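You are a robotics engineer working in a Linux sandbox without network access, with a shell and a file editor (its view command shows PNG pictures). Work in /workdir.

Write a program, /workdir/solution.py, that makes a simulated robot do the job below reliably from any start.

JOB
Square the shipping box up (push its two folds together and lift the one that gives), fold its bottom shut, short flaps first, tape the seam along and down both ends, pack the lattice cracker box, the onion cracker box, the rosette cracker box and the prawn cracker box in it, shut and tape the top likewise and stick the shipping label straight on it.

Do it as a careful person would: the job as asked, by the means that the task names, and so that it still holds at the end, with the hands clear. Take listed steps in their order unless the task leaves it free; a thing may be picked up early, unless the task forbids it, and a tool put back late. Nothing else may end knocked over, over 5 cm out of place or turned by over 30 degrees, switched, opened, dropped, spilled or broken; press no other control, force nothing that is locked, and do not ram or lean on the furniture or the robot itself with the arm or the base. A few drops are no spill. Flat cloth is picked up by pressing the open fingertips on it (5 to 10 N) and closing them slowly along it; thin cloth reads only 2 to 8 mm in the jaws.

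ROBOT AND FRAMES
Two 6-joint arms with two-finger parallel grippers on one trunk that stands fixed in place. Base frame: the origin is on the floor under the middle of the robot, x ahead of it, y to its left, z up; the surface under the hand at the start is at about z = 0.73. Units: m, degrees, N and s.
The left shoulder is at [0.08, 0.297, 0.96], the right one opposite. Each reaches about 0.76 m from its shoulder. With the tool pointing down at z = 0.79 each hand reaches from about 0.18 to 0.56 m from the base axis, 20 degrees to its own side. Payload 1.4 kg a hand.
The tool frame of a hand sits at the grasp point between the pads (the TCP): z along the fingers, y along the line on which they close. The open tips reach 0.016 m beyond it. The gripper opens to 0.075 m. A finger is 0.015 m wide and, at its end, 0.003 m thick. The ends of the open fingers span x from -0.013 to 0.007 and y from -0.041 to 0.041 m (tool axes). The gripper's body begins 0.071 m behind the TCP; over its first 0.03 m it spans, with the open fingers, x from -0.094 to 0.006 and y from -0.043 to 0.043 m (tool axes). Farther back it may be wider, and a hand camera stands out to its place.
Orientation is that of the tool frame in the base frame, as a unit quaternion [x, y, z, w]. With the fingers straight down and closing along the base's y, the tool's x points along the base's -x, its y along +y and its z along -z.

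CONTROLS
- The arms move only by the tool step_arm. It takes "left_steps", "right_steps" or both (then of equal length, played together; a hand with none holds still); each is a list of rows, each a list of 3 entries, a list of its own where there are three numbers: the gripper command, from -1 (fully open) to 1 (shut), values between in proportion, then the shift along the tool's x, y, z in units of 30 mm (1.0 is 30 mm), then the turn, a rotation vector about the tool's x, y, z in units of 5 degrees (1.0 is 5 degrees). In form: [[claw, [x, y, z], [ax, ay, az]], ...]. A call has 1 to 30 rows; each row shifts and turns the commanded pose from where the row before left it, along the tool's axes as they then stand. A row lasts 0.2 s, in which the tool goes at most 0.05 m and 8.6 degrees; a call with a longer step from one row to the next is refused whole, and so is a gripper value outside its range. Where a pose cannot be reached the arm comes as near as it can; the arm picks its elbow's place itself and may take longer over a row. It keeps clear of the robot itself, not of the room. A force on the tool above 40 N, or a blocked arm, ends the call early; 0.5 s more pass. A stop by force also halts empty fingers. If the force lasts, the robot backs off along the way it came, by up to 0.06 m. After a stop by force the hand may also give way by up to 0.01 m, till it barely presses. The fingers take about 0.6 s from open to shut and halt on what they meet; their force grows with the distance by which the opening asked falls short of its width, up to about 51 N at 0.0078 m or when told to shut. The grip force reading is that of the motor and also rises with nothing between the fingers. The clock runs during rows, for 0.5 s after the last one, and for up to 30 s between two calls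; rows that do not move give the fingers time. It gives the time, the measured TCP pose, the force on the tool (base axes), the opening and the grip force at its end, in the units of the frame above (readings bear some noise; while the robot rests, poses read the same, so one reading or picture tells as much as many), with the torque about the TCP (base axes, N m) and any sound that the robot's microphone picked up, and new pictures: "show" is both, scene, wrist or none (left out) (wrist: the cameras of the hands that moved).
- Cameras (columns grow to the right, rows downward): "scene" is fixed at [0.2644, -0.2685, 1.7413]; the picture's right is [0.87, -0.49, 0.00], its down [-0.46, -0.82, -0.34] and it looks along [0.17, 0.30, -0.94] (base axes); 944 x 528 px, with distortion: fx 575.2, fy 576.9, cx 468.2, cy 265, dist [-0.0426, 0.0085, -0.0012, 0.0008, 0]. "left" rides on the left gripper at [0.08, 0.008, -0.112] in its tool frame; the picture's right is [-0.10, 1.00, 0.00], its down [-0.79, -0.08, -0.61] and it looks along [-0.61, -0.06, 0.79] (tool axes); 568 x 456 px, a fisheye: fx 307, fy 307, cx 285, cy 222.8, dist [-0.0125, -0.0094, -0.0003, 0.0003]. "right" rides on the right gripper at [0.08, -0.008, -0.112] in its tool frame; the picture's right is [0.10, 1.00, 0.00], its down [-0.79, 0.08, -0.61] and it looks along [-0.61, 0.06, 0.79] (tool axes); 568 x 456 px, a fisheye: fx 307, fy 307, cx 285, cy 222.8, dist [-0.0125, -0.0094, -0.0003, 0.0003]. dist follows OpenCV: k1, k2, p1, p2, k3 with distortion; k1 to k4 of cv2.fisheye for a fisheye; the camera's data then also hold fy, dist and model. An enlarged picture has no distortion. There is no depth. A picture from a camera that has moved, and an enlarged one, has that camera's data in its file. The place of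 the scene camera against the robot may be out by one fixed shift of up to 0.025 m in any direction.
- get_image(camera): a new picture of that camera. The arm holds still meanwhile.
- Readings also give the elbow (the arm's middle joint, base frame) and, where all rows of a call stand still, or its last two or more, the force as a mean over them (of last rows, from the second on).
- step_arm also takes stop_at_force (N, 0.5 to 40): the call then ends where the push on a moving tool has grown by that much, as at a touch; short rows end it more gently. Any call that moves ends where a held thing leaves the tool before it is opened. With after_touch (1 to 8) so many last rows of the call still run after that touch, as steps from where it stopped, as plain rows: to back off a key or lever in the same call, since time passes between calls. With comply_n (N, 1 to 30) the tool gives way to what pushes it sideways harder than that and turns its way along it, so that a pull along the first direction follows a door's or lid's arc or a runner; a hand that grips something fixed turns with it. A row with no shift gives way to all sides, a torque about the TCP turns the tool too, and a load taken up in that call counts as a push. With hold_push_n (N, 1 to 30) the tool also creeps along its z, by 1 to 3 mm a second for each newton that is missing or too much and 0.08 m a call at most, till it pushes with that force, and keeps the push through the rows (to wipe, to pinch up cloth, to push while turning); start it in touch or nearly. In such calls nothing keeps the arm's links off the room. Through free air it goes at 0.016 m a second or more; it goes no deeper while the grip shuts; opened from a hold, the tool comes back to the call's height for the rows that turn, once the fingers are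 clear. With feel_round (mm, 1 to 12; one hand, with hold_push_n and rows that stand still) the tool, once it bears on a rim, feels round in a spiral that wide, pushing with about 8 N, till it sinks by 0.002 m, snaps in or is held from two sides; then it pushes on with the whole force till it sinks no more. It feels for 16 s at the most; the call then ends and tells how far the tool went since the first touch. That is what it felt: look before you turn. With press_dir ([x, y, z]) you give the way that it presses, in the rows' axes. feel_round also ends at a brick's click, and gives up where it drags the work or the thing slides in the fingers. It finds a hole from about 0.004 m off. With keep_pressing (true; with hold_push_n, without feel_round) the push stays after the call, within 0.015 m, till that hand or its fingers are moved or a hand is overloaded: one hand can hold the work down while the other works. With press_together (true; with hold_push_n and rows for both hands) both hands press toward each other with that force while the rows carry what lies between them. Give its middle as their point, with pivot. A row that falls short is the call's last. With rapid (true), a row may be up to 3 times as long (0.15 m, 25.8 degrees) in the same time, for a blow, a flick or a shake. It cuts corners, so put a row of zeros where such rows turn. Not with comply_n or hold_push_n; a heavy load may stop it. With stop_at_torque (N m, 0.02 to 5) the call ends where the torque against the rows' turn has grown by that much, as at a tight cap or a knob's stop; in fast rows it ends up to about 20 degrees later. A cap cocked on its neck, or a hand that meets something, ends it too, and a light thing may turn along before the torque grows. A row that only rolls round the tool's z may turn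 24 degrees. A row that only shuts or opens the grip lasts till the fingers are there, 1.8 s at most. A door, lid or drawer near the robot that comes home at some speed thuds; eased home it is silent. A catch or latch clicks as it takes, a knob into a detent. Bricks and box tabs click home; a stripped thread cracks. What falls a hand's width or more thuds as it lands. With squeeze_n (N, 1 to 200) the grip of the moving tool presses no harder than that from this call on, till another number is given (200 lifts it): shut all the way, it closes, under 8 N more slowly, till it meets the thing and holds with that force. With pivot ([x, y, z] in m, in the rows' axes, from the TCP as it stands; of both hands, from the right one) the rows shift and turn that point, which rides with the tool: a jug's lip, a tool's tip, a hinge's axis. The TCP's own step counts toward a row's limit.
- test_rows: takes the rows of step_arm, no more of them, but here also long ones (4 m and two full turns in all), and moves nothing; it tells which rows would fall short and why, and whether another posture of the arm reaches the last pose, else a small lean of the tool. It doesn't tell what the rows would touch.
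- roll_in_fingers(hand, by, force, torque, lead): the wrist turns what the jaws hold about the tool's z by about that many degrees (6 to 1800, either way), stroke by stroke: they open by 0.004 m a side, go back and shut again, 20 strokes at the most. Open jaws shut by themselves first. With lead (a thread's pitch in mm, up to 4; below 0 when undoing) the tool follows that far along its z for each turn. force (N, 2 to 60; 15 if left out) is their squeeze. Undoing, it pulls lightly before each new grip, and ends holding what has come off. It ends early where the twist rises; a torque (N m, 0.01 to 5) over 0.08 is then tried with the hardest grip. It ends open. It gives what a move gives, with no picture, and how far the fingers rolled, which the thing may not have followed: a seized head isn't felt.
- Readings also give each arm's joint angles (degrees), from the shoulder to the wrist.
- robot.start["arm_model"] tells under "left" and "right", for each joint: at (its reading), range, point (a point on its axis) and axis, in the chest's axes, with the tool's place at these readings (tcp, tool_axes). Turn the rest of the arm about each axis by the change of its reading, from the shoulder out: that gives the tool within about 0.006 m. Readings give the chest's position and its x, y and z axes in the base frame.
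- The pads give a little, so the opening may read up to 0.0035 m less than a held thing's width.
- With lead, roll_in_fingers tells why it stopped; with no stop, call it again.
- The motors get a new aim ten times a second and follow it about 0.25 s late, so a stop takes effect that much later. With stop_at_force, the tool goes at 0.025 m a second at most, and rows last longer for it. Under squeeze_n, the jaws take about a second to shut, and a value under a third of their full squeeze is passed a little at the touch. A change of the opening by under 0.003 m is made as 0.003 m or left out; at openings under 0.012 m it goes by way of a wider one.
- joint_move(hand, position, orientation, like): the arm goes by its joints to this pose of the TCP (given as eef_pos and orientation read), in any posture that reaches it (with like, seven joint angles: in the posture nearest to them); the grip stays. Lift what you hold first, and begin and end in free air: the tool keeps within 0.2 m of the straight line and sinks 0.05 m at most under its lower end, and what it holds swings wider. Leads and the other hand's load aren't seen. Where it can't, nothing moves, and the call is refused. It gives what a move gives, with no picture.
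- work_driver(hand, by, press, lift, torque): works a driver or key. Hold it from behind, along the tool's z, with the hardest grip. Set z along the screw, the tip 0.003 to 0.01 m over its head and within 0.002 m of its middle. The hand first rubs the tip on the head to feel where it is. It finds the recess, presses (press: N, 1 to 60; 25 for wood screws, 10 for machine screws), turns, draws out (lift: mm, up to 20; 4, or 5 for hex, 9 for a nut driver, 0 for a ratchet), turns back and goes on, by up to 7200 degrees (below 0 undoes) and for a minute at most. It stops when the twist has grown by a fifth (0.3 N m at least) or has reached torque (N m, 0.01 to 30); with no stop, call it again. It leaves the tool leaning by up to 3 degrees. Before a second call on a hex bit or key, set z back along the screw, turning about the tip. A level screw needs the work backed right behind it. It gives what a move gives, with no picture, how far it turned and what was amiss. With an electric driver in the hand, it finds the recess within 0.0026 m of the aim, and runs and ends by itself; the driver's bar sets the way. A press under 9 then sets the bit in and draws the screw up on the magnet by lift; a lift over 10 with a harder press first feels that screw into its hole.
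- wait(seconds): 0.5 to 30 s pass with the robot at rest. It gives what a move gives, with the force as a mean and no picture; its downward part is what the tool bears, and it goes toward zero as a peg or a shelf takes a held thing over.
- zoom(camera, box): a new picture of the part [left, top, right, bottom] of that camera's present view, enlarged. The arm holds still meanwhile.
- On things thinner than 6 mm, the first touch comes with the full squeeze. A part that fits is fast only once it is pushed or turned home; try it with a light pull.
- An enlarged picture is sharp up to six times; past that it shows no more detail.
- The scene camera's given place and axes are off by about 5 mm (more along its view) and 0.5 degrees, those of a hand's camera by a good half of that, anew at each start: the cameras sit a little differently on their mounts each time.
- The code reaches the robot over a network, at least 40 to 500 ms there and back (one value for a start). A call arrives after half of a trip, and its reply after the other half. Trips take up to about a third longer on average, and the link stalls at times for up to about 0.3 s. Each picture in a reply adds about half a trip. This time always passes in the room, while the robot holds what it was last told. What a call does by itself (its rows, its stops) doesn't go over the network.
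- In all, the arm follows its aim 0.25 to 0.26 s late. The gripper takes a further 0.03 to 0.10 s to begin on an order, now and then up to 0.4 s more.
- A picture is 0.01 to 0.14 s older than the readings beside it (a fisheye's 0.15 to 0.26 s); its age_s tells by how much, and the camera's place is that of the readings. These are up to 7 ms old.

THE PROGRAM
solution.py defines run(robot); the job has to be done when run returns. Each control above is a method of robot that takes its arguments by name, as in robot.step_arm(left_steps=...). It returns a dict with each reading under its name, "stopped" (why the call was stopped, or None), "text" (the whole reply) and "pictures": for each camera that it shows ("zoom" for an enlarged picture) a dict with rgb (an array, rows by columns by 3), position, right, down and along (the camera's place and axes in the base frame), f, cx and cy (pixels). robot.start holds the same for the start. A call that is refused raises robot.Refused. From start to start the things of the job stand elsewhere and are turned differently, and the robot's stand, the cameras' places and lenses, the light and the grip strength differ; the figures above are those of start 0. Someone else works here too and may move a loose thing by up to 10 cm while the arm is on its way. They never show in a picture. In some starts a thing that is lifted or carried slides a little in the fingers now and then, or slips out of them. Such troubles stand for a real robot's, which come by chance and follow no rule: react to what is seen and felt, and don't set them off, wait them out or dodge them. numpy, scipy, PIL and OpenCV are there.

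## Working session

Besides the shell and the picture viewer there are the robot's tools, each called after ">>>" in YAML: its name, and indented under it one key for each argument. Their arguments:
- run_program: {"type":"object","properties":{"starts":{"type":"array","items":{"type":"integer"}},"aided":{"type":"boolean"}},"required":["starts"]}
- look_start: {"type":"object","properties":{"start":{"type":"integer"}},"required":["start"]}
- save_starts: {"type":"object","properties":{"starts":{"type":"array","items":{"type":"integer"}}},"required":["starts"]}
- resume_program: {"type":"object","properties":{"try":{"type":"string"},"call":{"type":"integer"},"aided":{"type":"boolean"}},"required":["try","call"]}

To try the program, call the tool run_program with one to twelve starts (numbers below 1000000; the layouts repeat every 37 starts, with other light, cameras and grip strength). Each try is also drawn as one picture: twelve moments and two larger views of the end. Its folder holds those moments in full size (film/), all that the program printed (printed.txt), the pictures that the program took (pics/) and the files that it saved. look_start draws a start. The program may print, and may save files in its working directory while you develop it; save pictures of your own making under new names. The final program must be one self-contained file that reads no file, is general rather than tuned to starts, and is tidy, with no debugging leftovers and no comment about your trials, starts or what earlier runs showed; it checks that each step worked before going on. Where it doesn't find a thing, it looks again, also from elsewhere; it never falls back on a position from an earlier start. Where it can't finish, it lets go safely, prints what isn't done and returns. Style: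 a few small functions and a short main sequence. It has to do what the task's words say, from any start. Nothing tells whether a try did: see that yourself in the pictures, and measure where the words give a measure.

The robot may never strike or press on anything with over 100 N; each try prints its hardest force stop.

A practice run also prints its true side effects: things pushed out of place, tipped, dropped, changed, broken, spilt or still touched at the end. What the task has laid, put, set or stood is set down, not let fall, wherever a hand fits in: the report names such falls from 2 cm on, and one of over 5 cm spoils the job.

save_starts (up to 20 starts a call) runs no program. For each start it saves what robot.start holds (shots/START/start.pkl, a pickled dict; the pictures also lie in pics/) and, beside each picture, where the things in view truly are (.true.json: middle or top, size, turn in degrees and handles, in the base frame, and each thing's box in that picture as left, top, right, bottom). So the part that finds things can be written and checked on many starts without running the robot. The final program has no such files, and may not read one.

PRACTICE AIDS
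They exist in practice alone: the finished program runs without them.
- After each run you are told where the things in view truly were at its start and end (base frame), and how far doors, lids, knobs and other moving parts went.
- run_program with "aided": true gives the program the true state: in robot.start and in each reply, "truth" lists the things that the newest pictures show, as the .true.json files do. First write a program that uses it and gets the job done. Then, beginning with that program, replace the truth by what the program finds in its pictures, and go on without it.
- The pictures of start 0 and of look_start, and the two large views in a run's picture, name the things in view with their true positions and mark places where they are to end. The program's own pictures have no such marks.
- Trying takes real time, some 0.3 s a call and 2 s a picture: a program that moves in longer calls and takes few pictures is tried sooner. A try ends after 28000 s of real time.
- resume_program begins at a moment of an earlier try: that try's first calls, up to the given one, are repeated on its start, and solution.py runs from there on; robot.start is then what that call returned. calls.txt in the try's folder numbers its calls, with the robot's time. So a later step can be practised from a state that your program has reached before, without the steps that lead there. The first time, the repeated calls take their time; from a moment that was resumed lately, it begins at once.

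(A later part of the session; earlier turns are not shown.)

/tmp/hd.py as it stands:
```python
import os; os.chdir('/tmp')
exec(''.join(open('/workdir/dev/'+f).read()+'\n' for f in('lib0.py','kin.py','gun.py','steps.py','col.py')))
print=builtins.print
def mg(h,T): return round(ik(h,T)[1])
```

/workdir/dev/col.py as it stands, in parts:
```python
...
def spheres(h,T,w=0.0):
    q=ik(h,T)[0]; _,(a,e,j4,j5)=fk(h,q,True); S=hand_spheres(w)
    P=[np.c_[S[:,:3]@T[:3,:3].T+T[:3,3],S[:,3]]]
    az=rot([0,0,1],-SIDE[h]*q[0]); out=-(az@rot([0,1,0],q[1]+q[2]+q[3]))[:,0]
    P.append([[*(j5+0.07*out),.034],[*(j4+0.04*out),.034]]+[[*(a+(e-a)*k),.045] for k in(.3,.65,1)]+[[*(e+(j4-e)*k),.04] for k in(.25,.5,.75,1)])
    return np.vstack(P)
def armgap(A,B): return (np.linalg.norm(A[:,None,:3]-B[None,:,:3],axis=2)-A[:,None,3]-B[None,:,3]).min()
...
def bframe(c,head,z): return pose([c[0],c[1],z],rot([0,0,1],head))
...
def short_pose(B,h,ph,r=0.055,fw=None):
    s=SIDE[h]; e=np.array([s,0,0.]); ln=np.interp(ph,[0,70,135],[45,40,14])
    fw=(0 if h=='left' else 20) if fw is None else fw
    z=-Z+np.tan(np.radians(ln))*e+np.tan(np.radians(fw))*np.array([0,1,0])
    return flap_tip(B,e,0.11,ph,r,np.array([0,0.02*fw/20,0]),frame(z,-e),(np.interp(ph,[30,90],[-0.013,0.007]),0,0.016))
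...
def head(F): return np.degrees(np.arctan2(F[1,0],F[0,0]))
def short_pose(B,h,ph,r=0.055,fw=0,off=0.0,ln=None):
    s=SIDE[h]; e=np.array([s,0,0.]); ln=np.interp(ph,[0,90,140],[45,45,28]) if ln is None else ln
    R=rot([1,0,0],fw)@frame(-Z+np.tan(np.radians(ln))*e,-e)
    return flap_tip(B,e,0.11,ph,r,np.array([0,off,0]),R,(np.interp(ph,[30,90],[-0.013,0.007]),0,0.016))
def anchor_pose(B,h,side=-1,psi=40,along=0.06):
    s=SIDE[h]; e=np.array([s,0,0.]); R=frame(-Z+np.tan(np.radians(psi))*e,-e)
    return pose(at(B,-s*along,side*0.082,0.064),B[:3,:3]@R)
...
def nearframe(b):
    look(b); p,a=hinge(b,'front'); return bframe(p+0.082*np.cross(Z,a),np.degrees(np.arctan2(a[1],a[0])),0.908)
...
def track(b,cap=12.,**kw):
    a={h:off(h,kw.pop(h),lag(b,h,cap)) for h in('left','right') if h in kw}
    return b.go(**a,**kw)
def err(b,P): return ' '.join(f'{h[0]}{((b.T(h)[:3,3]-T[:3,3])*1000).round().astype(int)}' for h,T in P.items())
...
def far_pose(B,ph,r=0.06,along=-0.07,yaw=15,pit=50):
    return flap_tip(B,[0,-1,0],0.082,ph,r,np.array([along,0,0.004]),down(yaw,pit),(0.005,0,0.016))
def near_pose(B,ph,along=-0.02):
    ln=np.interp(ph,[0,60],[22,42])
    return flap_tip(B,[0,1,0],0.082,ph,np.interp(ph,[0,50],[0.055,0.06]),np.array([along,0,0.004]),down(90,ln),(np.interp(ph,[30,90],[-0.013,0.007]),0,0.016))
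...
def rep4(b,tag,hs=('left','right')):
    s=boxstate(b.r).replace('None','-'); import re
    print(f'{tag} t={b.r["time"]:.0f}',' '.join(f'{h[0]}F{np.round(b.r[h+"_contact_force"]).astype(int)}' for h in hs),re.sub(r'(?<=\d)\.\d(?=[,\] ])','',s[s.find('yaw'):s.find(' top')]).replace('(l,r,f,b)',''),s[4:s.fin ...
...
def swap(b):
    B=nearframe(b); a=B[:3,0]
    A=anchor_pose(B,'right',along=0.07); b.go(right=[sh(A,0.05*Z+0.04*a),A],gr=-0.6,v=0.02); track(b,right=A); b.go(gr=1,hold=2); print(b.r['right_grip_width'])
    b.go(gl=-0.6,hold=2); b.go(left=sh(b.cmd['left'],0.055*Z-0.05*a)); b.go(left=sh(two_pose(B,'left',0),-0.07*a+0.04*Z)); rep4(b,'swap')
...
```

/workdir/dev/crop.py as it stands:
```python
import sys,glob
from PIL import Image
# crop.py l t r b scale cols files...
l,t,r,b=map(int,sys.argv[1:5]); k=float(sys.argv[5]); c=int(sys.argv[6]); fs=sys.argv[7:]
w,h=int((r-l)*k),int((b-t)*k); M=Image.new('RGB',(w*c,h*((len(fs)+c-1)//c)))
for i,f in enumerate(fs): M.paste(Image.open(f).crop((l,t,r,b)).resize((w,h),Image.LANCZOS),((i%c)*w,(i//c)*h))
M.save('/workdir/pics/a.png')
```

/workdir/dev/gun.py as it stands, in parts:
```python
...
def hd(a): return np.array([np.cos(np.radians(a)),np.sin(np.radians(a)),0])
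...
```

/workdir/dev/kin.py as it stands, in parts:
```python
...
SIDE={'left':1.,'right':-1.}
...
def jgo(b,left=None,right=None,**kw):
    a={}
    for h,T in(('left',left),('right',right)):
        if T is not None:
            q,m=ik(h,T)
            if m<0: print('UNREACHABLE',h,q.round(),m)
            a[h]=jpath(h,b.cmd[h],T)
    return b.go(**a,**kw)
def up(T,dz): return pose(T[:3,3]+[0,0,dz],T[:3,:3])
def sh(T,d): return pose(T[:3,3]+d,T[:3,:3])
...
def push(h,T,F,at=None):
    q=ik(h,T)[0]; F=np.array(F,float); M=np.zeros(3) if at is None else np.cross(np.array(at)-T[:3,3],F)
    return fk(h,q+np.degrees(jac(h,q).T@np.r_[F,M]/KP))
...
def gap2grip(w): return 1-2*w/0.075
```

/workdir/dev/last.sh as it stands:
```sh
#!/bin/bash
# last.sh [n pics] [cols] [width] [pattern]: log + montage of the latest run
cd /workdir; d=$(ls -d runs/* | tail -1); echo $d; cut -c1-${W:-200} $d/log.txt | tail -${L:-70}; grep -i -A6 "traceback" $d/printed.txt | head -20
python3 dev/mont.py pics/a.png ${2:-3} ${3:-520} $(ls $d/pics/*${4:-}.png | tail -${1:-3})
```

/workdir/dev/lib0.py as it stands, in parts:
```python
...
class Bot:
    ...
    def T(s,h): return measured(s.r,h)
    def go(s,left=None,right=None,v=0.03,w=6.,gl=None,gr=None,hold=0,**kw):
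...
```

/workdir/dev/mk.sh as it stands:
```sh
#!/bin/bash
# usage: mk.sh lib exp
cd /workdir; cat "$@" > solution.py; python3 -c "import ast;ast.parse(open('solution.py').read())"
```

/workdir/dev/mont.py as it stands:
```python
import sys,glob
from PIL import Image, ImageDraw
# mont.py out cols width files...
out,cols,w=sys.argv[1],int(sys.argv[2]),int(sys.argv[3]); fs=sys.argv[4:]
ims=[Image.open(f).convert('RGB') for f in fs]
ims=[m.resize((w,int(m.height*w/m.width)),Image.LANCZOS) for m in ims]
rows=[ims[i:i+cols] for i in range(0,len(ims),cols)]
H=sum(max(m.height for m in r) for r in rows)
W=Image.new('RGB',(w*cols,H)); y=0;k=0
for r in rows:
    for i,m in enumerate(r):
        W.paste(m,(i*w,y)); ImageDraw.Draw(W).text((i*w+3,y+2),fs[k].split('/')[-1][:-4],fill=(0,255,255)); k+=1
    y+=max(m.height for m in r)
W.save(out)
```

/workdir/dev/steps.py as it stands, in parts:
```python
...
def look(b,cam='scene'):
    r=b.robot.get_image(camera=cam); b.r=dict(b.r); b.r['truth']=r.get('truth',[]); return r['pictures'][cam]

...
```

```bash
cd /workdir && W=200 dev/last.sh 1; d=$(ls -d runs/* | tail -1); python3 dev/crop.py 400 120 800 460 0.8 4 $(ls $d/pics/*.png | tail -4)
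```

```text
runs/045_start25
[ 0.4664 -0.0971  0.908 ] -83.08877288097533
45 r[  4 -15   5] l[ 0  6 -1] t=101 lF[-2  7  2] rF[ 1 -9  3] yaw -82 tilt 90 wall 85 bot [-1, 25, 0, 0] [0.387, -0.1, 0.861] 
75 r[-4 -5  5] l[0 7 0] t=104 lF[-1  6  3] rF[-3 -5  2] yaw -82 tilt 90 wall 86 bot [-1, 68, 0, -1] [0.387, -0.098, 0.861] 
152 r[-1 16  5] l[-2 -3  1] t=109 lF[-1  0  1] rF[-1  3  4] yaw -84 tilt 90 wall 86 bot [-1, 130, 0, -1] [0.383, -0.11, 0.863] 
back t=113 lF[ 0  0 -1] rF[0 0 0] yaw -84 tilt 90 wall 87 bot [-1, 91, 0, -1] [0.382, -0.11, 0.863] 
  clamp right [  1.  17.  77.  89.  50. -97.] -1
0.0027
swap t=124 lF[ 2 -2  0] rF[0 0 0] yaw -84 tilt 90 wall 87 bot [-1, 90, -0, -1] [0.383, -0.11, 0.863] 
45 l[ 0 22 -8] r[ 0 -4  0] t=135 lF[0 8 3] rF[ 1 -6  1] yaw -85 tilt 90 wall 87 bot [16, 90, -0, -1] [0.384, -0.114, 0.863] 
75 l[-5 37 -2] r[  1 -12   2] t=138 lF[-4 12  3] rF[-2 -9  2] yaw -87 tilt 90 wall 87 bot [19, 90, -1, -1] [0.388, -0.124, 0.863] 
152 l[ 2 14 46] r[  2 -12   1] t=142 lF[-3 11 17] rF[  1 -10   3] yaw -87 tilt 90 wall 87 bot [22, 90, -1, -1] [0.389, -0.124, 0.863] 
back t=146 lF[ 2 -4  0] rF[ 0 -1  0] yaw -85 tilt 90 wall 87 bot [9, 90, -0, -1] [0.381, -0.118, 0.864] 
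  clamp right [  2.  17.  79.  88.  50. -94.] 0
  clamp right [  1.  17.  76.  91.  50. -95.] -3
0,0 l[11  2  2] r[-7 -9 -5] t=157 lF[3 0 1] rF[-4 -2 -1] yaw -86 tilt 90 wall 87 bot [9, 90, 2, 2] [0.375, -0.139, 0.861] 
12,12 l[20  6  4] r[-16  -9  -3] t=158 lF[8 0 1] rF[-4 -1  2] yaw -84 tilt 90 wall 87 bot [9, 90, 2, 2] [0.376, -0.14, 0.861] 
25,25 l[31 14  8] r[-22  -8  -1] t=160 lF[12  1  3] rF[-9 -4  7] yaw -82 tilt 90 wall 87 bot [9, 90, 2, 2] [0.38, -0.138, 0.862] 
40,40 l[47 23 17] r[-28  -9   3] t=161 lF[14  4  3] rF[-12  -6   9] yaw -79 tilt 90 wall 87 bot [9, 90, 2, 2] [0.39, -0.137, 0.862] 
60,40 l[61 25 34] r[-27  -8   2] t=162 lF[15  3  4] rF[-14  -7  11] yaw -79 tilt 90 wall 87 bot [9, 90, 2, 2] [0.392, -0.136, 0.862] 
80,40 l[68 26 50] r[-27 -10   2] t=164 lF[9 7 4] rF[-12  -6   9] yaw -79 tilt 90 wall 87 bot [9, 90, 2, 2] [0.392, -0.137, 0.862] 
STOPPED stopped in row 3 (left hand): the arm was blocked (hand on something outside); the commanded pose is now the measured one
100,40 l[75 28 74] r[-33 -14   0] t=166 lF[0 1 1] rF[0 0 0] yaw -79 tilt 90 wall 87 bot [9, 90, 1, 1] [0.391, -0.138, 0.861] 
120,40 l[63 22 83] r[-27 -12   0] t=169 lF[ 6  9 11] rF[-8 -4  6] yaw -79 tilt 90 wall 87 bot [9, 89, 2, 2] [0.392, -0.138, 0.861] 
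80,40 l[73 22 51] r[-26 -11   0] t=171 lF[14  4  8] rF[-14  -8   8] yaw -79 tilt 90 wall 87 bot [9, 89, 2, 2] [0.394, -0.138, 0.861] 
45,40 l[53 32 19] r[-22  -9  -1] t=172 lF[10  6  1] rF[-14  -7  10] yaw -75 tilt 90 wall 87 bot [9, 89, 2, 2] [0.402, -0.136, 0.861] 
40,60 l[62 41 15] r[-22  -6   7] t=173 lF[14  9  0] rF[-20  -9  14] yaw -72 tilt 90 wall 87 bot [9, 89, 2, 2] [0.42, -0.131, 0.86] 
40,80 l[70 47 16] r[-25  -5  17] t=175 lF[16  8 -1] rF[-21  -8  17] yaw -71 tilt 90 wall 87 bot [9, 89, 2, 2] [0.431, -0.129, 0.86] 
40,100 l[76 54 16] r[-20  -2  17] t=176 lF[16 11 -2] rF[-22 -11  17] yaw -69 tilt 90 wall 87 bot [9, 89, 2, 2] [0.443, -0.127, 0.859] 
40,120 l[80 57 17] r[-10   3  21] t=178 lF[15  9 -2] rF[-23 -11  20] yaw -69 tilt 89 wall 87 bot [9, 89, 2, 2] [0.449, -0.124, 0.857] 
STOPPED stopped in row 4 (left hand): the arm was blocked (hand on something outside); the commanded pose is now the measured one
40,80 l[87 60 21] r[-22  -2  -9] t=180 lF[ 0  1 -1] rF[-1  0  0] yaw -70 tilt 90 wall 87 bot [9, 89, 1, 2] [0.444, -0.126, 0.861] 
30,40 l[42 30 15] r[-32 -23 -24] t=183 lF[4 5 0] rF[-9 -5 -2] yaw -70 tilt 89 wall 87 bot [9, 89, 2, 2] [0.416, -0.147, 0.861] 
-5,0 l[ 2  7 -4] r[-5 -1  6] t=185 lF[ 7  2 -1] rF[-7 -4 -1] yaw -83 tilt 106 wall 87 bot [9, 89, 2, 2] [0.349, -0.143, 0.902] 
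```

View /workdir/pics/a.png

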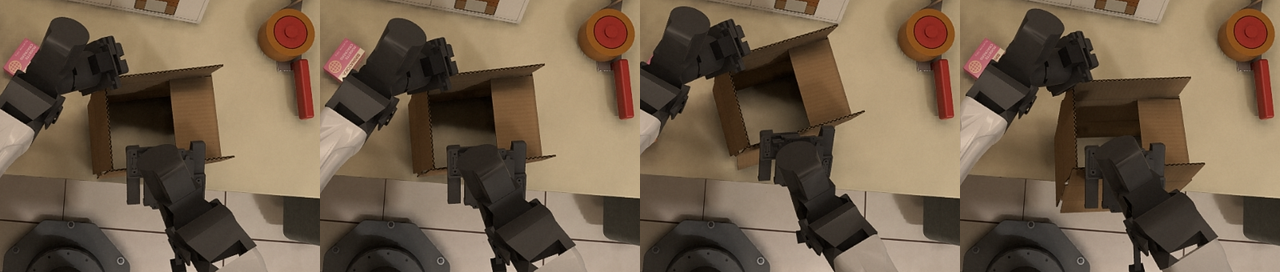

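```bash
cd /workdir && cat >> dev/col.py <<'EOF'
def servo(b,cap=12.,tol=0.005,n=3,show=None,**P):
    kw={k:P.pop(k) for k in list(P) if k not in('left','right')}
    for k in range(n):
        track(b,cap=cap,**P,**{'v':0.012,**kw})
        if max(np.linalg.norm(b.T(h)[:3,3]-T[:3,3]) for h,T in P.items())<tol: break
    if show: look(b,show)
    return k
def two_pose(B,h,ph,side=-1):
    I=lambda x,y: np.interp(ph,x,y)
    return short_pose(B,h,ph,I([0,40,90,150],[0.062,0.067,0.062,0.058]),off=side*I([45,80],[0.022,0]),fw=I([45,90],[12,4]),ln=I([0,60,100,140],[28,38,38,28]))
def fold_short(b,B,h,A,show=(),top=150):
    o='left' if h=='right' else 'right'; e=SIDE[h]*B[:3,0]
    S=lambda ph: two_pose(B,h,ph)
    jgo(b,**{h:sh(S(0),-0.09*e),'g'+h[0]:gap2grip(0.062)}); b.go(**{h:sh(S(0),-0.02*e)},v=0.015)
    for ph in(0,15,30,45,60,80,105,130,top):
        P={h:S(ph),o:A}; k=servo(b,cap=12 if ph<70 else 7,**P,show='scene' if ph in show else None)
        if ph in(30,45,60,top): rep4(b,f'{ph} {k} {err(b,P)}')
    b.go(**{h:[S(110),S(80),S(50),sh(S(30),-0.05*e+0.01*Z)],o:[A]*4},v=0.015,show='scene'); rep4(b,'back')
def fold_long(b,B):
    a,c=B[:3,0],B[:3,1]
    L=lambda ph: far_pose(B,ph,r=np.interp(ph,[60,115],[0.064,0.058]),along=-0.04,yaw=np.interp(ph,[-20,45],[18,8]),pit=np.interp(ph,[60,115],[58,45])); R=lambda ph: near_pose(B,ph,-0.005)
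    b.go(gr=-0.6,hold=2); U=sh(b.cmd['right'],0.05*Z+0.03*a)
    b.go(right=U,v=0.02); jgo(b,left=sh(L(-20),-0.08*a+0.03*Z),right=sh(R(0),-0.05*c+0.05*Z),gl=1)
    b.go(left=L(-20),right=sh(R(0),-0.025*c),gr=-0.9,show='scene'); rep4(b,'ready')
    for f,n in((0,0),(15,15),(30,30),(45,45),(70,40),(95,40),(120,40),(80,40),(40,40),(40,70),(40,95),(40,120),(40,80),(30,40),(-5,0)):
        P=dict(left=L(f),right=R(n)); k=servo(b,cap=10,n=3 if max(f,n)>=45 or f==n else 1,**P,show='scene' if (f,n) in((45,45),(120,40),(40,120),(-5,0)) else None); rep4(b,f'{f},{n} {k} {err(b,P)}')
        if np.linalg.norm(b.T('left')[:3,3]-P['left'][:3,3])>0.03: return
EOF
cat > dev/e26.py <<'EOF'
def run(robot):
    b=Bot(robot,'045_start25')
    fold_short(b,nearframe(b),'left',b.T('right'))
    fold_long(b,nearframe(b))
EOF
dev/mk.sh dev/lib0.py dev/kin.py dev/gun.py dev/steps.py dev/col.py dev/e26.py; grep -n "12[2-6]\.[0-9]" runs/045_start25/calls.txt | cut -c1-150
```

```text
60:60 122.7 s step_arm
61:61 124.3 s step_arm
62:62 124.6 s get_image
```

>>> resume_program:
  try: "045_start25"
  call: 61
  aided: true

```text
start 25: the program ran to its end; ended at 182 s after 41 calls; force stops 0; side effects: order carton front bottom is still touched; order carton back bottom is still touched; picture: runs/046_start25/film.png
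truly, at the start (base frame, m): shipping box middle [0.487, -0.078, 0.732], turned -96.0 degrees; lattice cracker box middle [0.438, 0.198, 0.749], turned -59.0 degrees; shipping box inside top [0.443, -0.074, 0.813], turned -96.0 degrees; onion cracker box middle [0.428, 0.38, 0.749], turned -116.0 degrees; rosette cracker box middle [0.608, 0.143, 0.749], turned 148.0 degrees; prawn cracker box middle [0.547, 0.274, 0.749], turned -74.0 degrees; shipping label middle [0.665, 0.283, 0.805], turned -54.0 degrees; shipping box left bottom flap middle [0.403, -0.04, 0.738], turned to 0.0 degrees (shut 90.0, open 0.0); shipping box front bottom flap middle [0.396, -0.069, 0.732], turned to 0.0 degrees (shut 90.0, open 0.0); shipping box back bottom flap middle [0.381, -0.229, 0.741], turned to 0.0 degrees (shut 90.0, open 0.0); shipping box left wall middle [0.49, -0.048, 0.738], turned to 2.0 degrees (shut 90.0, open 0.0); shipping box back wall middle [0.472, -0.238, 0.741], turned to 178.0 degrees (shut 90.0, open 0.0); label feeder middle [0.686, 0.298, 0.767], turned -54.0 degrees; shipping box left top flap middle [0.577, -0.057, 0.738], turned to 0.0 degrees (shut 90.0, open 0.0); shipping box front top flap middle [0.578, -0.087, 0.732], turned to 0.0 degrees (shut 90.0, open 0.0); shipping box back top flap middle [0.562, -0.247, 0.741], turned to 0.0 degrees (shut 90.0, open 0.0)
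truly, at the end (base frame, m): shipping box middle [0.378, -0.116, 0.862], turned -79.0 degrees; lattice cracker box middle [0.438, 0.198, 0.749], turned -59.0 degrees; shipping box inside top [0.458, -0.1, 0.906], turned -79.0 degrees; onion cracker box middle [0.428, 0.38, 0.749], turned -116.0 degrees; rosette cracker box middle [0.612, 0.147, 0.749], turned 149.0 degrees; prawn cracker box middle [0.547, 0.274, 0.749], turned -74.0 degrees; shipping label middle [0.665, 0.283, 0.805], turned -54.0 degrees; shipping box front bottom flap middle [0.386, -0.114, 0.952], turned to 11.0 degrees (shut 90.0, open 0.0); shipping box back bottom flap middle [0.537, -0.089, 0.953], turned to 4.0 degrees (shut 90.0, open 0.0); shipping box left bottom flap middle [0.445, -0.032, 0.913], turned to 83.9 degrees (shut 90.0, open 0.0); shipping box right bottom flap middle [0.473, -0.174, 0.923], turned to 70.0 degrees (shut 90.0, open 0.0); shipping box back wall middle [0.539, -0.089, 0.862], turned to 91.3 degrees (shut 90.0, open 0.0); shipping box left wall middle [0.438, 0.008, 0.861], turned to 88.7 degrees (shut 90.0, open 0.0); shipping box right wall middle [0.479, -0.212, 0.862], turned to 88.7 degrees (shut 90.0, open 0.0); shipping box front top flap middle [0.377, -0.116, 0.77], turned to -1.0 degrees (shut 90.0, open 0.0); shipping box back top flap middle [0.538, -0.089, 0.77], turned to 2.6 degrees (shut 90.0, open 0.0)
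truly, parts that move: shipping box left bottom flap turns from 90 (shut) to 0 (open) degrees: 0 at the start, -1.1 to 154.1 on the way, 83.9 at the end; shipping box front bottom flap turns from 90 (shut) to 0 (open) degrees: 0 at the start, -2 to 11 on the way, 11 at the end; shipping box back bottom flap turns from 90 (shut) to 0 (open) degrees: 0 at the start, -1.9 to 6.3 on the way, 4 at the end; shipping box left wall turns from 90 (shut) to 0 (open) degrees: 2 at the start, 2 to 89.6 on the way, 88.7 at the end; shipping box back wall turns from 90 (shut) to 0 (open) degrees: 178 at the start, 90.4 to 178 on the way, 91.3 at the end; shipping box left top flap turns from 90 (shut) to 0 (open) degrees: 0 at the start, -1.3 to 0 on the way, -1.2 at the end; shipping box front top flap turns from 90 (shut) to 0 (open) degrees: 0 at the start, -1.4 to 2.4 on the way, -1 at the end; shipping box back top flap turns from 90 (shut) to 0 (open) degrees: 0 at the start, -0.5 to 2.6 on the way, 2.6 at the end
```

```bash
cd /workdir && W=200 dev/last.sh 1; d=$(ls -d runs/* | tail -1); python3 dev/crop.py 400 120 800 460 0.8 4 $(ls $d/pics/*.png | tail -4)
```

```text
runs/046_start25
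30 2 l[-1  7 -5] r[ 0 -1  0] t=138 lF[-1  6  3] rF[ 2 -3  2] yaw -84 tilt 90 wall 87 bot [15, 90, -0, -1] [0.383, -0.111, 0.863] 
45 2 l[ 2  5 -3] r[-1 -5  1] t=141 lF[0 8 1] rF[-1 -8  3] yaw -85 tilt 90 wall 87 bot [40, 90, -0, -1] [0.384, -0.118, 0.864] 
60 2 l[ 2 -6  2] r[3 1 1] t=144 lF[-3  7  3] rF[ 0 -8  3] yaw -85 tilt 90 wall 87 bot [71, 90, -1, -1] [0.388, -0.112, 0.863] 
150 1 l[-1 -3 -1] r[-3  0  0] t=156 lF[-1 -4  1] rF[ 0  2 -3] yaw -84 tilt 90 wall 88 bot [154, 69, -0, -1] [0.377, -0.106, 0.863] 
back t=160 lF[-1  0 -1] rF[0 1 0] yaw -84 tilt 90 wall 87 bot [112, 69, -0, -1] [0.38, -0.107, 0.862] 
  clamp right [  3.  17.  78.  88.  50. -93.] 0
ready t=171 lF[-5  2 -1] rF[0 1 2] yaw -84 tilt 90 wall 87 bot [108, 69, -0, 0] [0.379, -0.107, 0.861] 
0,0 2 l[4 1 3] r[-3 -3 -4] t=175 lF[6 0 2] rF[-1 -1 -1] yaw -83 tilt 90 wall 89 bot [84, 69, 5, 4] [0.371, -0.114, 0.861] 
15,15 2 l[11  4  6] r[-11  -5  -3] t=179 lF[8 1 2] rF[-5 -1  1] yaw -81 tilt 90 wall 89 bot [83, 69, 8, 6] [0.371, -0.117, 0.861] 
30,30 2 l[28  8 17] r[-14  -1  -2] t=182 lF[10  2  1] rF[-9 -2  8] yaw -79 tilt 90 wall 88 bot [83, 70, 11, 4] [0.378, -0.116, 0.862] 
```

```bash
cd /workdir
cat >> dev/col.py <<'EOF'
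def two_pose(B,h,ph,side=-1):
    I=lambda x,y: np.interp(ph,x,y)
    return short_pose(B,h,ph,I([0,40,90,150],[0.062,0.067,0.062,0.058]),off=I([45,80,140],[side*0.022,0,0.012]),fw=I([45,90,140],[12,6,12]),ln=I([0,60,100,140,165],[28,38,38,24,10]))
def fold_short(b,B,h,A,show=(),top=165):
    o='left' if h=='right' else 'right'; e=SIDE[h]*B[:3,0]
    S=lambda ph: two_pose(B,h,ph)
    jgo(b,**{h:sh(S(0),-0.09*e),'g'+h[0]:gap2grip(0.062)}); b.go(**{h:sh(S(0),-0.02*e)},v=0.015)
    for ph in(0,15,30,45,60,80,110,140,top):
        P={h:S(ph),o:A}; k=servo(b,cap=12 if ph<70 else 8,n=3 if ph in(15,30,45,top) else 1,**P,show='scene' if ph in show else None)
        if ph in(45,top): rep4(b,f'{ph} {k} {err(b,P)}')
    b.go(**{h:[S(140),S(110),S(80),S(50),sh(S(30),-0.05*e+0.01*Z)],o:[A]*5},v=0.02,show='scene'); rep4(b,'back')
def fold_long(b,B):
    a,c=B[:3,0],B[:3,1]
    L=lambda ph: far_pose(B,ph,r=0.062,along=-0.04,yaw=np.interp(ph,[-20,45],[18,8]),pit=np.interp(ph,[45,95],[58,45])); R=lambda ph: near_pose(B,ph,-0.005)
    b.go(gr=-0.6,hold=2); U=sh(b.cmd['right'],0.05*Z+0.03*a)
    b.go(right=U,v=0.02); jgo(b,left=sh(L(-25),-0.08*a+0.03*Z),right=sh(R(0),-0.05*c+0.05*Z),gl=1)
    b.go(left=L(-25),right=sh(R(0),-0.025*c),gr=-0.9,show='scene'); rep4(b,'ready')
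    for f,n in((0,0),(15,15),(30,30),(45,45),(70,40),(95,40),(60,40),(40,70),(40,95),(30,50),(-5,0)):
        P=dict(left=L(f),right=R(n)); k=servo(b,cap=12,n=3 if 95 in(f,n) or f==n else 1,**P,show='scene' if (f,n) in((45,45),(95,40),(40,95),(-5,0)) else None); rep4(b,f'{f},{n} {k} {err(b,P)}')
        if np.linalg.norm(b.T('left')[:3,3]-P['left'][:3,3])>0.03: return
EOF
cat > dev/e26.py <<'EOF'
def run(robot):
    b=Bot(robot,'038_start25'); A=anchor_pose(bframe((0.462,-0.09),-86,0.908),'left'); b.go(right=sh(b.cmd['right'],[0,-0.08,0.03])); b.go(left=[up(b.cmd['left'],0.02),up(A,0.02),up(A,-0.003)])
    B=nearframe(b); print(B[:3,3],head(B))
    fold_short(b,B,'right',b.T('left')); swap(b)
    fold_short(b,nearframe(b),'left',b.T('right'))
    fold_long(b,nearframe(b))
EOF
dev/mk.sh dev/lib0.py dev/kin.py dev/gun.py dev/steps.py dev/col.py dev/e26.py
python3 - <<'EOF'
exec(open('/tmp/hd.py').read())
B=bframe((0.462,-0.09),-86,0.908)
print([[mg(h,two_pose(B,h,p)) for p in(0,45,80,110,140,165)] for h in SIDE])
for h,o,A in(('right','left',anchor_pose(B,'left')),('left','right',anchor_pose(B,'right',along=0.07))):
    print([round(1000*armgap(spheres(h,two_pose(B,h,p),0.062),spheres(o,A))) for p in(0,45,80,110,140,165)])
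EOF
```

```text
[[38, 48, 46, 46, 45, 33], [25, 33, 33, 39, 41, 43]]
[122, 83, 71, 69, 69, 63]
[132, 93, 80, 78, 78, 71]
```

>>> resume_program:
  try: "038_start25"
  call: 38
  aided: true

```text
start 25: the program ran to its end; ended at 183 s after 66 calls; force stops 0; side effects: order carton back bottom is still touched; order carton front bottom is still touched; picture: runs/047_start25/film.png
truly, at the start (base frame, m): shipping box middle [0.487, -0.078, 0.732], turned -96.0 degrees; lattice cracker box middle [0.438, 0.198, 0.749], turned -59.0 degrees; shipping box inside top [0.443, -0.074, 0.813], turned -96.0 degrees; onion cracker box middle [0.428, 0.38, 0.749], turned -116.0 degrees; rosette cracker box middle [0.608, 0.143, 0.749], turned 148.0 degrees; prawn cracker box middle [0.547, 0.274, 0.749], turned -74.0 degrees; shipping label middle [0.665, 0.283, 0.805], turned -54.0 degrees; shipping box left bottom flap middle [0.403, -0.04, 0.738], turned to 0.0 degrees (shut 90.0, open 0.0); shipping box front bottom flap middle [0.396, -0.069, 0.732], turned to 0.0 degrees (shut 90.0, open 0.0); shipping box back bottom flap middle [0.381, -0.229, 0.741], turned to 0.0 degrees (shut 90.0, open 0.0); shipping box left wall middle [0.49, -0.048, 0.738], turned to 2.0 degrees (shut 90.0, open 0.0); shipping box back wall middle [0.472, -0.238, 0.741], turned to 178.0 degrees (shut 90.0, open 0.0); label feeder middle [0.686, 0.298, 0.767], turned -54.0 degrees; shipping box left top flap middle [0.577, -0.057, 0.738], turned to 0.0 degrees (shut 90.0, open 0.0); shipping box front top flap middle [0.578, -0.087, 0.732], turned to 0.0 degrees (shut 90.0, open 0.0); shipping box back top flap middle [0.562, -0.247, 0.741], turned to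 0.0 degrees (shut 90.0, open 0.0)
truly, at the end (base frame, m): shipping box middle [0.402, -0.11, 0.861], turned -78.0 degrees; lattice cracker box middle [0.438, 0.198, 0.749], turned -59.0 degrees; shipping box inside top [0.482, -0.093, 0.906], turned -78.0 degrees; onion cracker box middle [0.428, 0.38, 0.749], turned -116.0 degrees; rosette cracker box middle [0.612, 0.147, 0.749], turned 149.0 degrees; prawn cracker box middle [0.547, 0.274, 0.749], turned -74.0 degrees; shipping label middle [0.665, 0.283, 0.805], turned -54.0 degrees; shipping box front bottom flap middle [0.408, -0.108, 0.952], turned to 9.7 degrees (shut 90.0, open 0.0); shipping box back bottom flap middle [0.537, -0.077, 0.945], turned to 36.6 degrees (shut 90.0, open 0.0); shipping box left bottom flap middle [0.468, -0.021, 0.905], turned to 94.6 degrees (shut 90.0, open 0.0); shipping box left wall middle [0.458, 0.019, 0.861], turned to 91.5 degrees (shut 90.0, open 0.0); shipping box right bottom flap middle [0.495, -0.161, 0.913], turned to 83.7 degrees (shut 90.0, open 0.0); shipping box front top flap middle [0.401, -0.11, 0.77], turned to -1.1 degrees (shut 90.0, open 0.0); shipping box right wall middle [0.504, -0.2, 0.861], turned to 91.5 degrees (shut 90.0, open 0.0); shipping box left top flap middle [0.458, 0.02, 0.774], turned to -1.2 degrees (shut 90.0, open 0.0); leaflet middle [0.854, -0.047, 0.863], turned -96.0 degrees
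truly, parts that move: shipping box left bottom flap turns from 90 (shut) to 0 (open) degrees: 0 at the start, -1.1 to 167.1 on the way, 94.6 at the end; shipping box front bottom flap turns from 90 (shut) to 0 (open) degrees: 0 at the start, -2.1 to 12.9 on the way, 9.7 at the end; shipping box back bottom flap turns from 90 (shut) to 0 (open) degrees: 0 at the start, -2.5 to 36.6 on the way, 36.6 at the end; shipping box left wall turns from 90 (shut) to 0 (open) degrees: 2 at the start, 2 to 91.5 on the way, 91.5 at the end; shipping box back wall turns from 90 (shut) to 0 (open) degrees: 178 at the start, 88.5 to 178 on the way, 88.5 at the end; shipping box left top flap turns from 90 (shut) to 0 (open) degrees: 0 at the start, -1.3 to 0 on the way, -1.2 at the end; shipping box front top flap turns from 90 (shut) to 0 (open) degrees: 0 at the start, -1.1 to 1.1 on the way, -1.1 at the end; shipping box back top flap turns from 90 (shut) to 0 (open) degrees: 0 at the start, 0 to 4.2 on the way, 3.2 at the end
```

```bash
cd /workdir && W=200 dev/last.sh 1; d=$(ls -d runs/* | tail -1); python3 dev/crop.py 400 120 800 460 0.8 4 $(ls $d/pics/*.png | tail -4)
```

```text
runs/047_start25
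[ 0.4667 -0.0875  0.908 ] -85.42607874009916
45 2 r[ 3 -4  2] l[0 4 0] t=104 lF[-1  7  3] rF[  2 -11   6] yaw -85 tilt 90 wall 85 bot [-1, 39, 0, -0] [0.387, -0.088, 0.861] 
165 2 r[-1  8  1] l[  1 -10   1] t=113 lF[ 0 -6 -1] rF[-1  5  3] yaw -88 tilt 90 wall 86 bot [-1, 140, -0, -1] [0.382, -0.109, 0.863] 
back t=117 lF[-1  0 -2] rF[-1  0 -2] yaw -87 tilt 90 wall 87 bot [-1, 124, 0, -1] [0.381, -0.102, 0.862] 
0.0027
swap t=128 lF[ 2 -2  2] rF[ 1 -1 -1] yaw -87 tilt 90 wall 87 bot [-1, 108, -0, -1] [0.382, -0.101, 0.862] 
45 1 l[ 3  2 -1] r[-1 -2  0] t=142 lF[-2  8  2] rF[-1 -5  1] yaw -88 tilt 90 wall 87 bot [45, 103, -0, -1] [0.382, -0.104, 0.861] 
165 2 l[ 1  0 -1] r[-1  1  0] t=152 lF[-1 -1  0] rF[-1  3 -1] yaw -87 tilt 90 wall 89 bot [167, 80, -0, -1] [0.38, -0.095, 0.864] 
back t=156 lF[ 1 -2  1] rF[2 1 2] yaw -87 tilt 90 wall 87 bot [95, 80, -0, -1] [0.379, -0.095, 0.864] 
ready t=167 lF[-4  2 -1] rF[0 1 0] yaw -87 tilt 90 wall 87 bot [95, 80, -0, 0] [0.378, -0.093, 0.861] 
0,0 2 l[1 1 1] r[-4 -2 -4] t=171 lF[2 0 1] rF[-2 -2 -1] yaw -86 tilt 90 wall 88 bot [94, 80, 6, 7] [0.367, -0.097, 0.861] 
15,15 2 l[1 1 4] r[-2  4  2] t=174 lF[7 1 2] rF[-3  0  1] yaw -83 tilt 90 wall 89 bot [94, 80, 12, 15] [0.371, -0.103, 0.861] 
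30,30 2 l[8 0 5] r[-6 -4 -3] t=178 lF[7 2 2] rF[-10  -2   2] yaw -78 tilt 90 wall 91 bot [94, 82, 11, 27] [0.391, -0.115, 0.861] 
45,45 2 l[21  5 12] r[-16  -3  -9] t=181 lF[10  0  1] rF[-8  0  2] yaw -78 tilt 90 wall 91 bot [94, 83, 10, 32] [0.401, -0.11, 0.861] 
70,40 0 l[33  5 30] r[ -9  -2 -11] t=183 lF[8 3 6] rF[-9 -4  0] yaw -78 tilt 90 wall 91 bot [94, 83, 9, 36] [0.402, -0.11, 0.861] 
```

```bash
cd /workdir && cat >> dev/col.py <<'EOF'
def fold_short(b,B,h,A,show=(),top=166):
    o='left' if h=='right' else 'right'; e=SIDE[h]*B[:3,0]
    S=lambda ph: two_pose(B,h,ph)
    jgo(b,**{h:sh(S(0),-0.09*e),'g'+h[0]:gap2grip(0.062)}); b.go(**{h:sh(S(0),-0.02*e)},v=0.015)
    for ph in(0,15,30,45,60,80):
        P={h:S(ph),o:A}; k=servo(b,cap=12 if ph<70 else 8,n=3 if ph in(15,30,45) else 1,**P)
    b.go(**{h:[S(110),push(h,S(140),-2*e),push(h,S(top),-4*e)],o:[A,push(o,A,2*e),push(o,A,4*e)]},v=0.012); rep4(b,f'ff {err(b,{h:S(top),o:A})}')
    for k in range(5):
        P={h:sh(S(top),(b.T(o)[:3,3]-A[:3,3])*[1,1,0]),o:A}; e1=(b.T(h)[:3,3]-P[h][:3,3])@e
        if e1<0.002: break
        track(b,cap=14,**P); rep4(b,f'{k} {e1:.3f} {err(b,P)}')
    b.go(**{h:[S(140),S(110),S(80),S(50),sh(S(30),-0.05*e+0.01*Z)],o:[A]*5},v=0.02,show='scene'); rep4(b,'back')
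def fold_long(b,B):
    a,c=B[:3,0],B[:3,1]
    L=lambda ph: far_pose(B,ph,r=0.062,along=-0.025,yaw=np.interp(ph,[-20,45],[16,5]),pit=np.interp(ph,[45,95],[60,52])); R=lambda ph: near_pose(B,ph,-0.015)
    b.go(gr=-0.6,hold=2); U=sh(b.cmd['right'],0.05*Z+0.03*a)
    b.go(right=U,v=0.02); jgo(b,left=sh(L(-25),-0.08*a+0.03*Z),right=sh(R(0),-0.05*c+0.05*Z),gl=1)
    b.go(left=L(-25),right=sh(R(0),-0.025*c),gr=-1,show='scene'); rep4(b,'ready')
    for f,n in((0,0),(15,15),(30,30),(45,45),(70,35),(95,35),(60,35),(35,70),(35,95),(30,50),(-5,0)):
        P=dict(left=L(f),right=R(n)); k=servo(b,cap=12,n=3 if 95 in(f,n) or f==n else 1,**P,show='scene' if (f,n) in((45,45),(95,35),(35,95),(-5,0)) else None); rep4(b,f'{f},{n} {k} {err(b,P)}')
        if np.linalg.norm(b.T('left')[:3,3]-P['left'][:3,3])>0.03: return
EOF
dev/mk.sh dev/lib0.py dev/kin.py dev/gun.py dev/steps.py dev/col.py dev/e26.py
python3 - <<'EOF'
exec(open('/tmp/hd.py').read())
B=bframe((0.46,-0.09),-87,0.908)
L=lambda ph: far_pose(B,ph,r=0.062,along=-0.025,yaw=np.interp(ph,[-20,45],[16,5]),pit=np.interp(ph,[45,95],[60,52])); R=lambda ph: near_pose(B,ph,-0.015)
print([(mg('left',L(f)),round(1000*armgap(spheres('left',L(f)),spheres('right',R(n),0.075)))) for f,n in((-25,0),(0,0),(45,45),(70,35),(95,35),(35,95))])
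EOF
```

```text
[(28, 86), (34, 77), (44, 28), (48, 13), (49, 9), (44, 28)]
```

>>> resume_program:
  try: "038_start25"
  call: 38
  aided: true

```text
start 25: the program ran to its end; ended at 175 s after 57 calls; force stops 0; side effects: order carton back bottom is still touched; order carton front bottom is still touched; picture: runs/048_start25/film.png
truly, at the start (base frame, m): shipping box middle [0.487, -0.078, 0.732], turned -96.0 degrees; lattice cracker box middle [0.438, 0.198, 0.749], turned -59.0 degrees; shipping box inside top [0.443, -0.074, 0.813], turned -96.0 degrees; onion cracker box middle [0.428, 0.38, 0.749], turned -116.0 degrees; rosette cracker box middle [0.608, 0.143, 0.749], turned 148.0 degrees; prawn cracker box middle [0.547, 0.274, 0.749], turned -74.0 degrees; shipping label middle [0.665, 0.283, 0.805], turned -54.0 degrees; shipping box left bottom flap middle [0.403, -0.04, 0.738], turned to 0.0 degrees (shut 90.0, open 0.0); shipping box front bottom flap middle [0.396, -0.069, 0.732], turned to 0.0 degrees (shut 90.0, open 0.0); shipping box back bottom flap middle [0.381, -0.229, 0.741], turned to 0.0 degrees (shut 90.0, open 0.0); shipping box left wall middle [0.49, -0.048, 0.738], turned to 2.0 degrees (shut 90.0, open 0.0); shipping box back wall middle [0.472, -0.238, 0.741], turned to 178.0 degrees (shut 90.0, open 0.0); label feeder middle [0.686, 0.298, 0.767], turned -54.0 degrees; shipping box left top flap middle [0.577, -0.057, 0.738], turned to 0.0 degrees (shut 90.0, open 0.0); shipping box front top flap middle [0.578, -0.087, 0.732], turned to 0.0 degrees (shut 90.0, open 0.0); shipping box back top flap middle [0.562, -0.247, 0.741], turned to 0.0 degrees (shut 90.0, open 0.0)
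truly, at the end (base frame, m): shipping box middle [0.387, -0.107, 0.861], turned -84.0 degrees; lattice cracker box middle [0.438, 0.198, 0.749], turned -59.0 degrees; shipping box inside top [0.468, -0.098, 0.906], turned -84.0 degrees; onion cracker box middle [0.428, 0.38, 0.749], turned -116.0 degrees; rosette cracker box middle [0.612, 0.147, 0.749], turned 149.0 degrees; prawn cracker box middle [0.547, 0.274, 0.749], turned -74.0 degrees; shipping label middle [0.665, 0.283, 0.805], turned -54.0 degrees; shipping box front bottom flap middle [0.388, -0.106, 0.953], turned to 1.6 degrees (shut 90.0, open 0.0); shipping box back bottom flap middle [0.545, -0.095, 0.952], turned to 7.2 degrees (shut 90.0, open 0.0); shipping box left bottom flap middle [0.46, -0.023, 0.931], turned to 55.6 degrees (shut 90.0, open 0.0); shipping box back wall middle [0.55, -0.095, 0.861], turned to 92.0 degrees (shut 90.0, open 0.0); shipping box right bottom flap middle [0.477, -0.171, 0.906], turned to 93.7 degrees (shut 90.0, open 0.0); shipping box left wall middle [0.457, 0.011, 0.861], turned to 88.0 degrees (shut 90.0, open 0.0); shipping box right wall middle [0.48, -0.212, 0.861], turned to 88.0 degrees (shut 90.0, open 0.0); shipping box front top flap middle [0.385, -0.107, 0.77], turned to -2.1 degrees (shut 90.0, open 0.0); shipping box back top flap middle [0.547, -0.095, 0.77], turned to 5.0 degrees (shut 90.0, open 0.0)
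truly, parts that move: shipping box left bottom flap turns from 90 (shut) to 0 (open) degrees: 0 at the start, -1.1 to 82.7 on the way, 55.6 at the end; shipping box front bottom flap turns from 90 (shut) to 0 (open) degrees: 0 at the start, -3.4 to 1.6 on the way, 1.6 at the end; shipping box back bottom flap turns from 90 (shut) to 0 (open) degrees: 0 at the start, -2.1 to 7.5 on the way, 7.2 at the end; shipping box left wall turns from 90 (shut) to 0 (open) degrees: 2 at the start, 2 to 88 on the way, 88 at the end; shipping box back wall turns from 90 (shut) to 0 (open) degrees: 178 at the start, 92 to 178 on the way, 92 at the end; shipping box left top flap turns from 90 (shut) to 0 (open) degrees: 0 at the start, -1.3 to 0 on the way, -1.2 at the end; shipping box front top flap turns from 90 (shut) to 0 (open) degrees: 0 at the start, -7.7 to 1.4 on the way, -2.1 at the end; shipping box back top flap turns from 90 (shut) to 0 (open) degrees: 0 at the start, -0.2 to 5 on the way, 5 at the end
```

```bash
cd /workdir && W=200 dev/last.sh 1; d=$(ls -d runs/* | tail -1); python3 dev/crop.py 400 120 800 460 0.8 4 $(ls $d/pics/*.png | tail -4)
```

```text
runs/048_start25
[ 0.4667 -0.0875  0.908 ] -85.42607874009916
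ff r[ 7 20 22] l[4 5 0] t=109 lF[ 2 -6  0] rF[-6  6  6] yaw -85 tilt 90 wall 86 bot [-1, 132, -0, -1] [0.389, -0.091, 0.861] 
0 0.015 r[ 3  4 13] l[3 2 0] t=110 lF[ 1 -4 -2] rF[-4  4 10] yaw -85 tilt 90 wall 86 bot [-1, 143, -0, -1] [0.388, -0.094, 0.861] 
1 0.007 r[ 3 -1 -5] l[-5 -4  1] t=111 lF[ 1 -4  2] rF[0 5 3] yaw -87 tilt 90 wall 85 bot [-1, 151, 1, -1] [0.376, -0.103, 0.864] 
2 0.004 r[ 7 -2 -9] l[-6 -3  0] t=112 lF[-1 -4 -1] rF[1 6 3] yaw -88 tilt 90 wall 84 bot [-1, 155, 1, -1] [0.373, -0.103, 0.864] 
back t=116 lF[-1  0 -1] rF[ 0  0 -1] yaw -87 tilt 90 wall 84 bot [-1, 155, 1, -1] [0.377, -0.1, 0.863] 
0.0027
swap t=127 lF[ 2 -1  1] rF[ 1  0 -1] yaw -87 tilt 90 wall 84 bot [-1, 153, -1, -1] [0.378, -0.099, 0.863] 
ff l[ -5 -15  67] r[  9 -13  -1] t=149 lF[-7 -2 18] rF[1 2 0] yaw -89 tilt 90 wall 87 bot [82, 113, -3, -1] [0.392, -0.11, 0.862] 
back t=152 lF[2 0 0] rF[ 1 -1  1] yaw -87 tilt 90 wall 87 bot [55, 95, -1, -1] [0.381, -0.104, 0.862] 
ready t=164 lF[-2  2  0] rF[-1  1  1] yaw -87 tilt 90 wall 87 bot [55, 95, -1, 0] [0.381, -0.104, 0.861] 
0,0 2 l[5 0 3] r[-6 -3 -4] t=168 lF[ 6 -1  1] rF[-4 -1 -2] yaw -86 tilt 90 wall 87 bot [55, 93, 1, 7] [0.376, -0.108, 0.862] 
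15,15 2 l[15  4  9] r[-14  -3  -3] t=171 lF[7 1 2] rF[-7  0  1] yaw -84 tilt 90 wall 87 bot [55, 93, 1, 7] [0.379, -0.108, 0.862] 
30,30 2 l[31  6 21] r[-18  -3  -1] t=175 lF[10  0  2] rF[-12  -2   6] yaw -84 tilt 90 wall 88 bot [55, 93, 1, 7] [0.387, -0.107, 0.861] 
```

```bash
cd /workdir
python3 - <<'EOF'
s=open('/workdir/dev/col.py').read()
s+='''
def unwedge(b,B,A):
    e=-B[:3,0]; W=up(two_pose(B,'right',0),-0.075)
    b.go(right=[sh(W,-0.03*e),W,push('right',W,5*e)],left=[A,A,push('left',A,-4*e)],v=0.012,hold=2,show='scene'); rep4(b,'pushed')
    b.go(right=[sh(W,-0.03*e),sh(W,-0.05*e+0.08*Z)],left=[A,A],v=0.02,show='scene'); rep4(b,'unwedged')
'''
open('/workdir/dev/col.py','w').write(s)
EOF
cat > dev/e26.py <<'EOF'
def run(robot):
    b=Bot(robot,'048_start25')
    unwedge(b,nearframe(b),b.T('left')); swap(b)
    fold_short(b,nearframe(b),'left',b.T('right'))
    fold_long(b,nearframe(b))
EOF
dev/mk.sh dev/lib0.py dev/kin.py dev/gun.py dev/steps.py dev/col.py dev/e26.py; grep -n " 11[5-7]\.[0-9]" runs/048_start25/calls.txt | cut -c1-150
```

```text
58:58 116.1 s step_arm
59:59 116.6 s get_image
```

>>> resume_program:
  try: "048_start25"
  call: 58
  aided: true

```text
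start 25: the program ran to its end; ended at 201 s after 57 calls; force stops 0; side effects: none; picture: runs/049_start25/film.png
truly, at the start (base frame, m): shipping box middle [0.487, -0.078, 0.732], turned -96.0 degrees; lattice cracker box middle [0.438, 0.198, 0.749], turned -59.0 degrees; shipping box inside top [0.443, -0.074, 0.813], turned -96.0 degrees; onion cracker box middle [0.428, 0.38, 0.749], turned -116.0 degrees; rosette cracker box middle [0.608, 0.143, 0.749], turned 148.0 degrees; prawn cracker box middle [0.547, 0.274, 0.749], turned -74.0 degrees; shipping label middle [0.665, 0.283, 0.805], turned -54.0 degrees; shipping box left bottom flap middle [0.403, -0.04, 0.738], turned to 0.0 degrees (shut 90.0, open 0.0); shipping box front bottom flap middle [0.396, -0.069, 0.732], turned to 0.0 degrees (shut 90.0, open 0.0); shipping box back bottom flap middle [0.381, -0.229, 0.741], turned to 0.0 degrees (shut 90.0, open 0.0); shipping box left wall middle [0.49, -0.048, 0.738], turned to 2.0 degrees (shut 90.0, open 0.0); shipping box back wall middle [0.472, -0.238, 0.741], turned to 178.0 degrees (shut 90.0, open 0.0); label feeder middle [0.686, 0.298, 0.767], turned -54.0 degrees; shipping box left top flap middle [0.577, -0.057, 0.738], turned to 0.0 degrees (shut 90.0, open 0.0); shipping box front top flap middle [0.578, -0.087, 0.732], turned to 0.0 degrees (shut 90.0, open 0.0); shipping box back top flap middle [0.562, -0.247, 0.741], turned to 0.0 degrees (shut 90.0, open 0.0)
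truly, at the end (base frame, m): shipping box middle [0.448, -0.096, 0.861], turned -86.0 degrees; lattice cracker box middle [0.438, 0.198, 0.749], turned -59.0 degrees; shipping box inside top [0.53, -0.09, 0.906], turned -86.0 degrees; onion cracker box middle [0.428, 0.38, 0.749], turned -116.0 degrees; rosette cracker box middle [0.612, 0.147, 0.749], turned 149.0 degrees; prawn cracker box middle [0.547, 0.274, 0.749], turned -74.0 degrees; shipping label middle [0.665, 0.283, 0.805], turned -54.0 degrees; shipping box back bottom flap middle [0.589, -0.093, 0.946], turned to 34.2 degrees (shut 90.0, open 0.0); shipping box left bottom flap middle [0.524, -0.023, 0.905], turned to 95.0 degrees (shut 90.0, open 0.0); shipping box front bottom flap middle [0.46, -0.095, 0.951], turned to 16.0 degrees (shut 90.0, open 0.0); shipping box left wall middle [0.522, 0.018, 0.861], turned to 87.6 degrees (shut 90.0, open 0.0); shipping box right bottom flap middle [0.537, -0.165, 0.906], turned to 93.8 degrees (shut 90.0, open 0.0); shipping box right wall middle [0.538, -0.205, 0.861], turned to 87.6 degrees (shut 90.0, open 0.0); shipping box left top flap middle [0.522, 0.019, 0.774], turned to -1.1 degrees (shut 90.0, open 0.0); shipping box back top flap middle [0.611, -0.091, 0.77], turned to 2.0 degrees (shut 90.0, open 0.0); shipping box front top flap middle [0.448, -0.096, 0.77], turned to -0.9 degrees (shut 90.0, open 0.0)
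truly, parts that move: shipping box left bottom flap turns from 90 (shut) to 0 (open) degrees: 0 at the start, -1.1 to 169.8 on the way, 95 at the end; shipping box front bottom flap turns from 90 (shut) to 0 (open) degrees: 0 at the start, -1.5 to 34.9 on the way, 16 at the end; shipping box back bottom flap turns from 90 (shut) to 0 (open) degrees: 0 at the start, -2.1 to 59.4 on the way, 34.2 at the end; shipping box left wall turns from 90 (shut) to 0 (open) degrees: 2 at the start, 2 to 91.9 on the way, 87.6 at the end; shipping box back wall turns from 90 (shut) to 0 (open) degrees: 178 at the start, 88.1 to 178 on the way, 92.4 at the end; shipping box left top flap turns from 90 (shut) to 0 (open) degrees: 0 at the start, -1.3 to 0 on the way, -1.1 at the end; shipping box front top flap turns from 90 (shut) to 0 (open) degrees: 0 at the start, -4.6 to 1.1 on the way, -0.9 at the end; shipping box back top flap turns from 90 (shut) to 0 (open) degrees: 0 at the start, 0 to 3.5 on the way, 2 at the end
```

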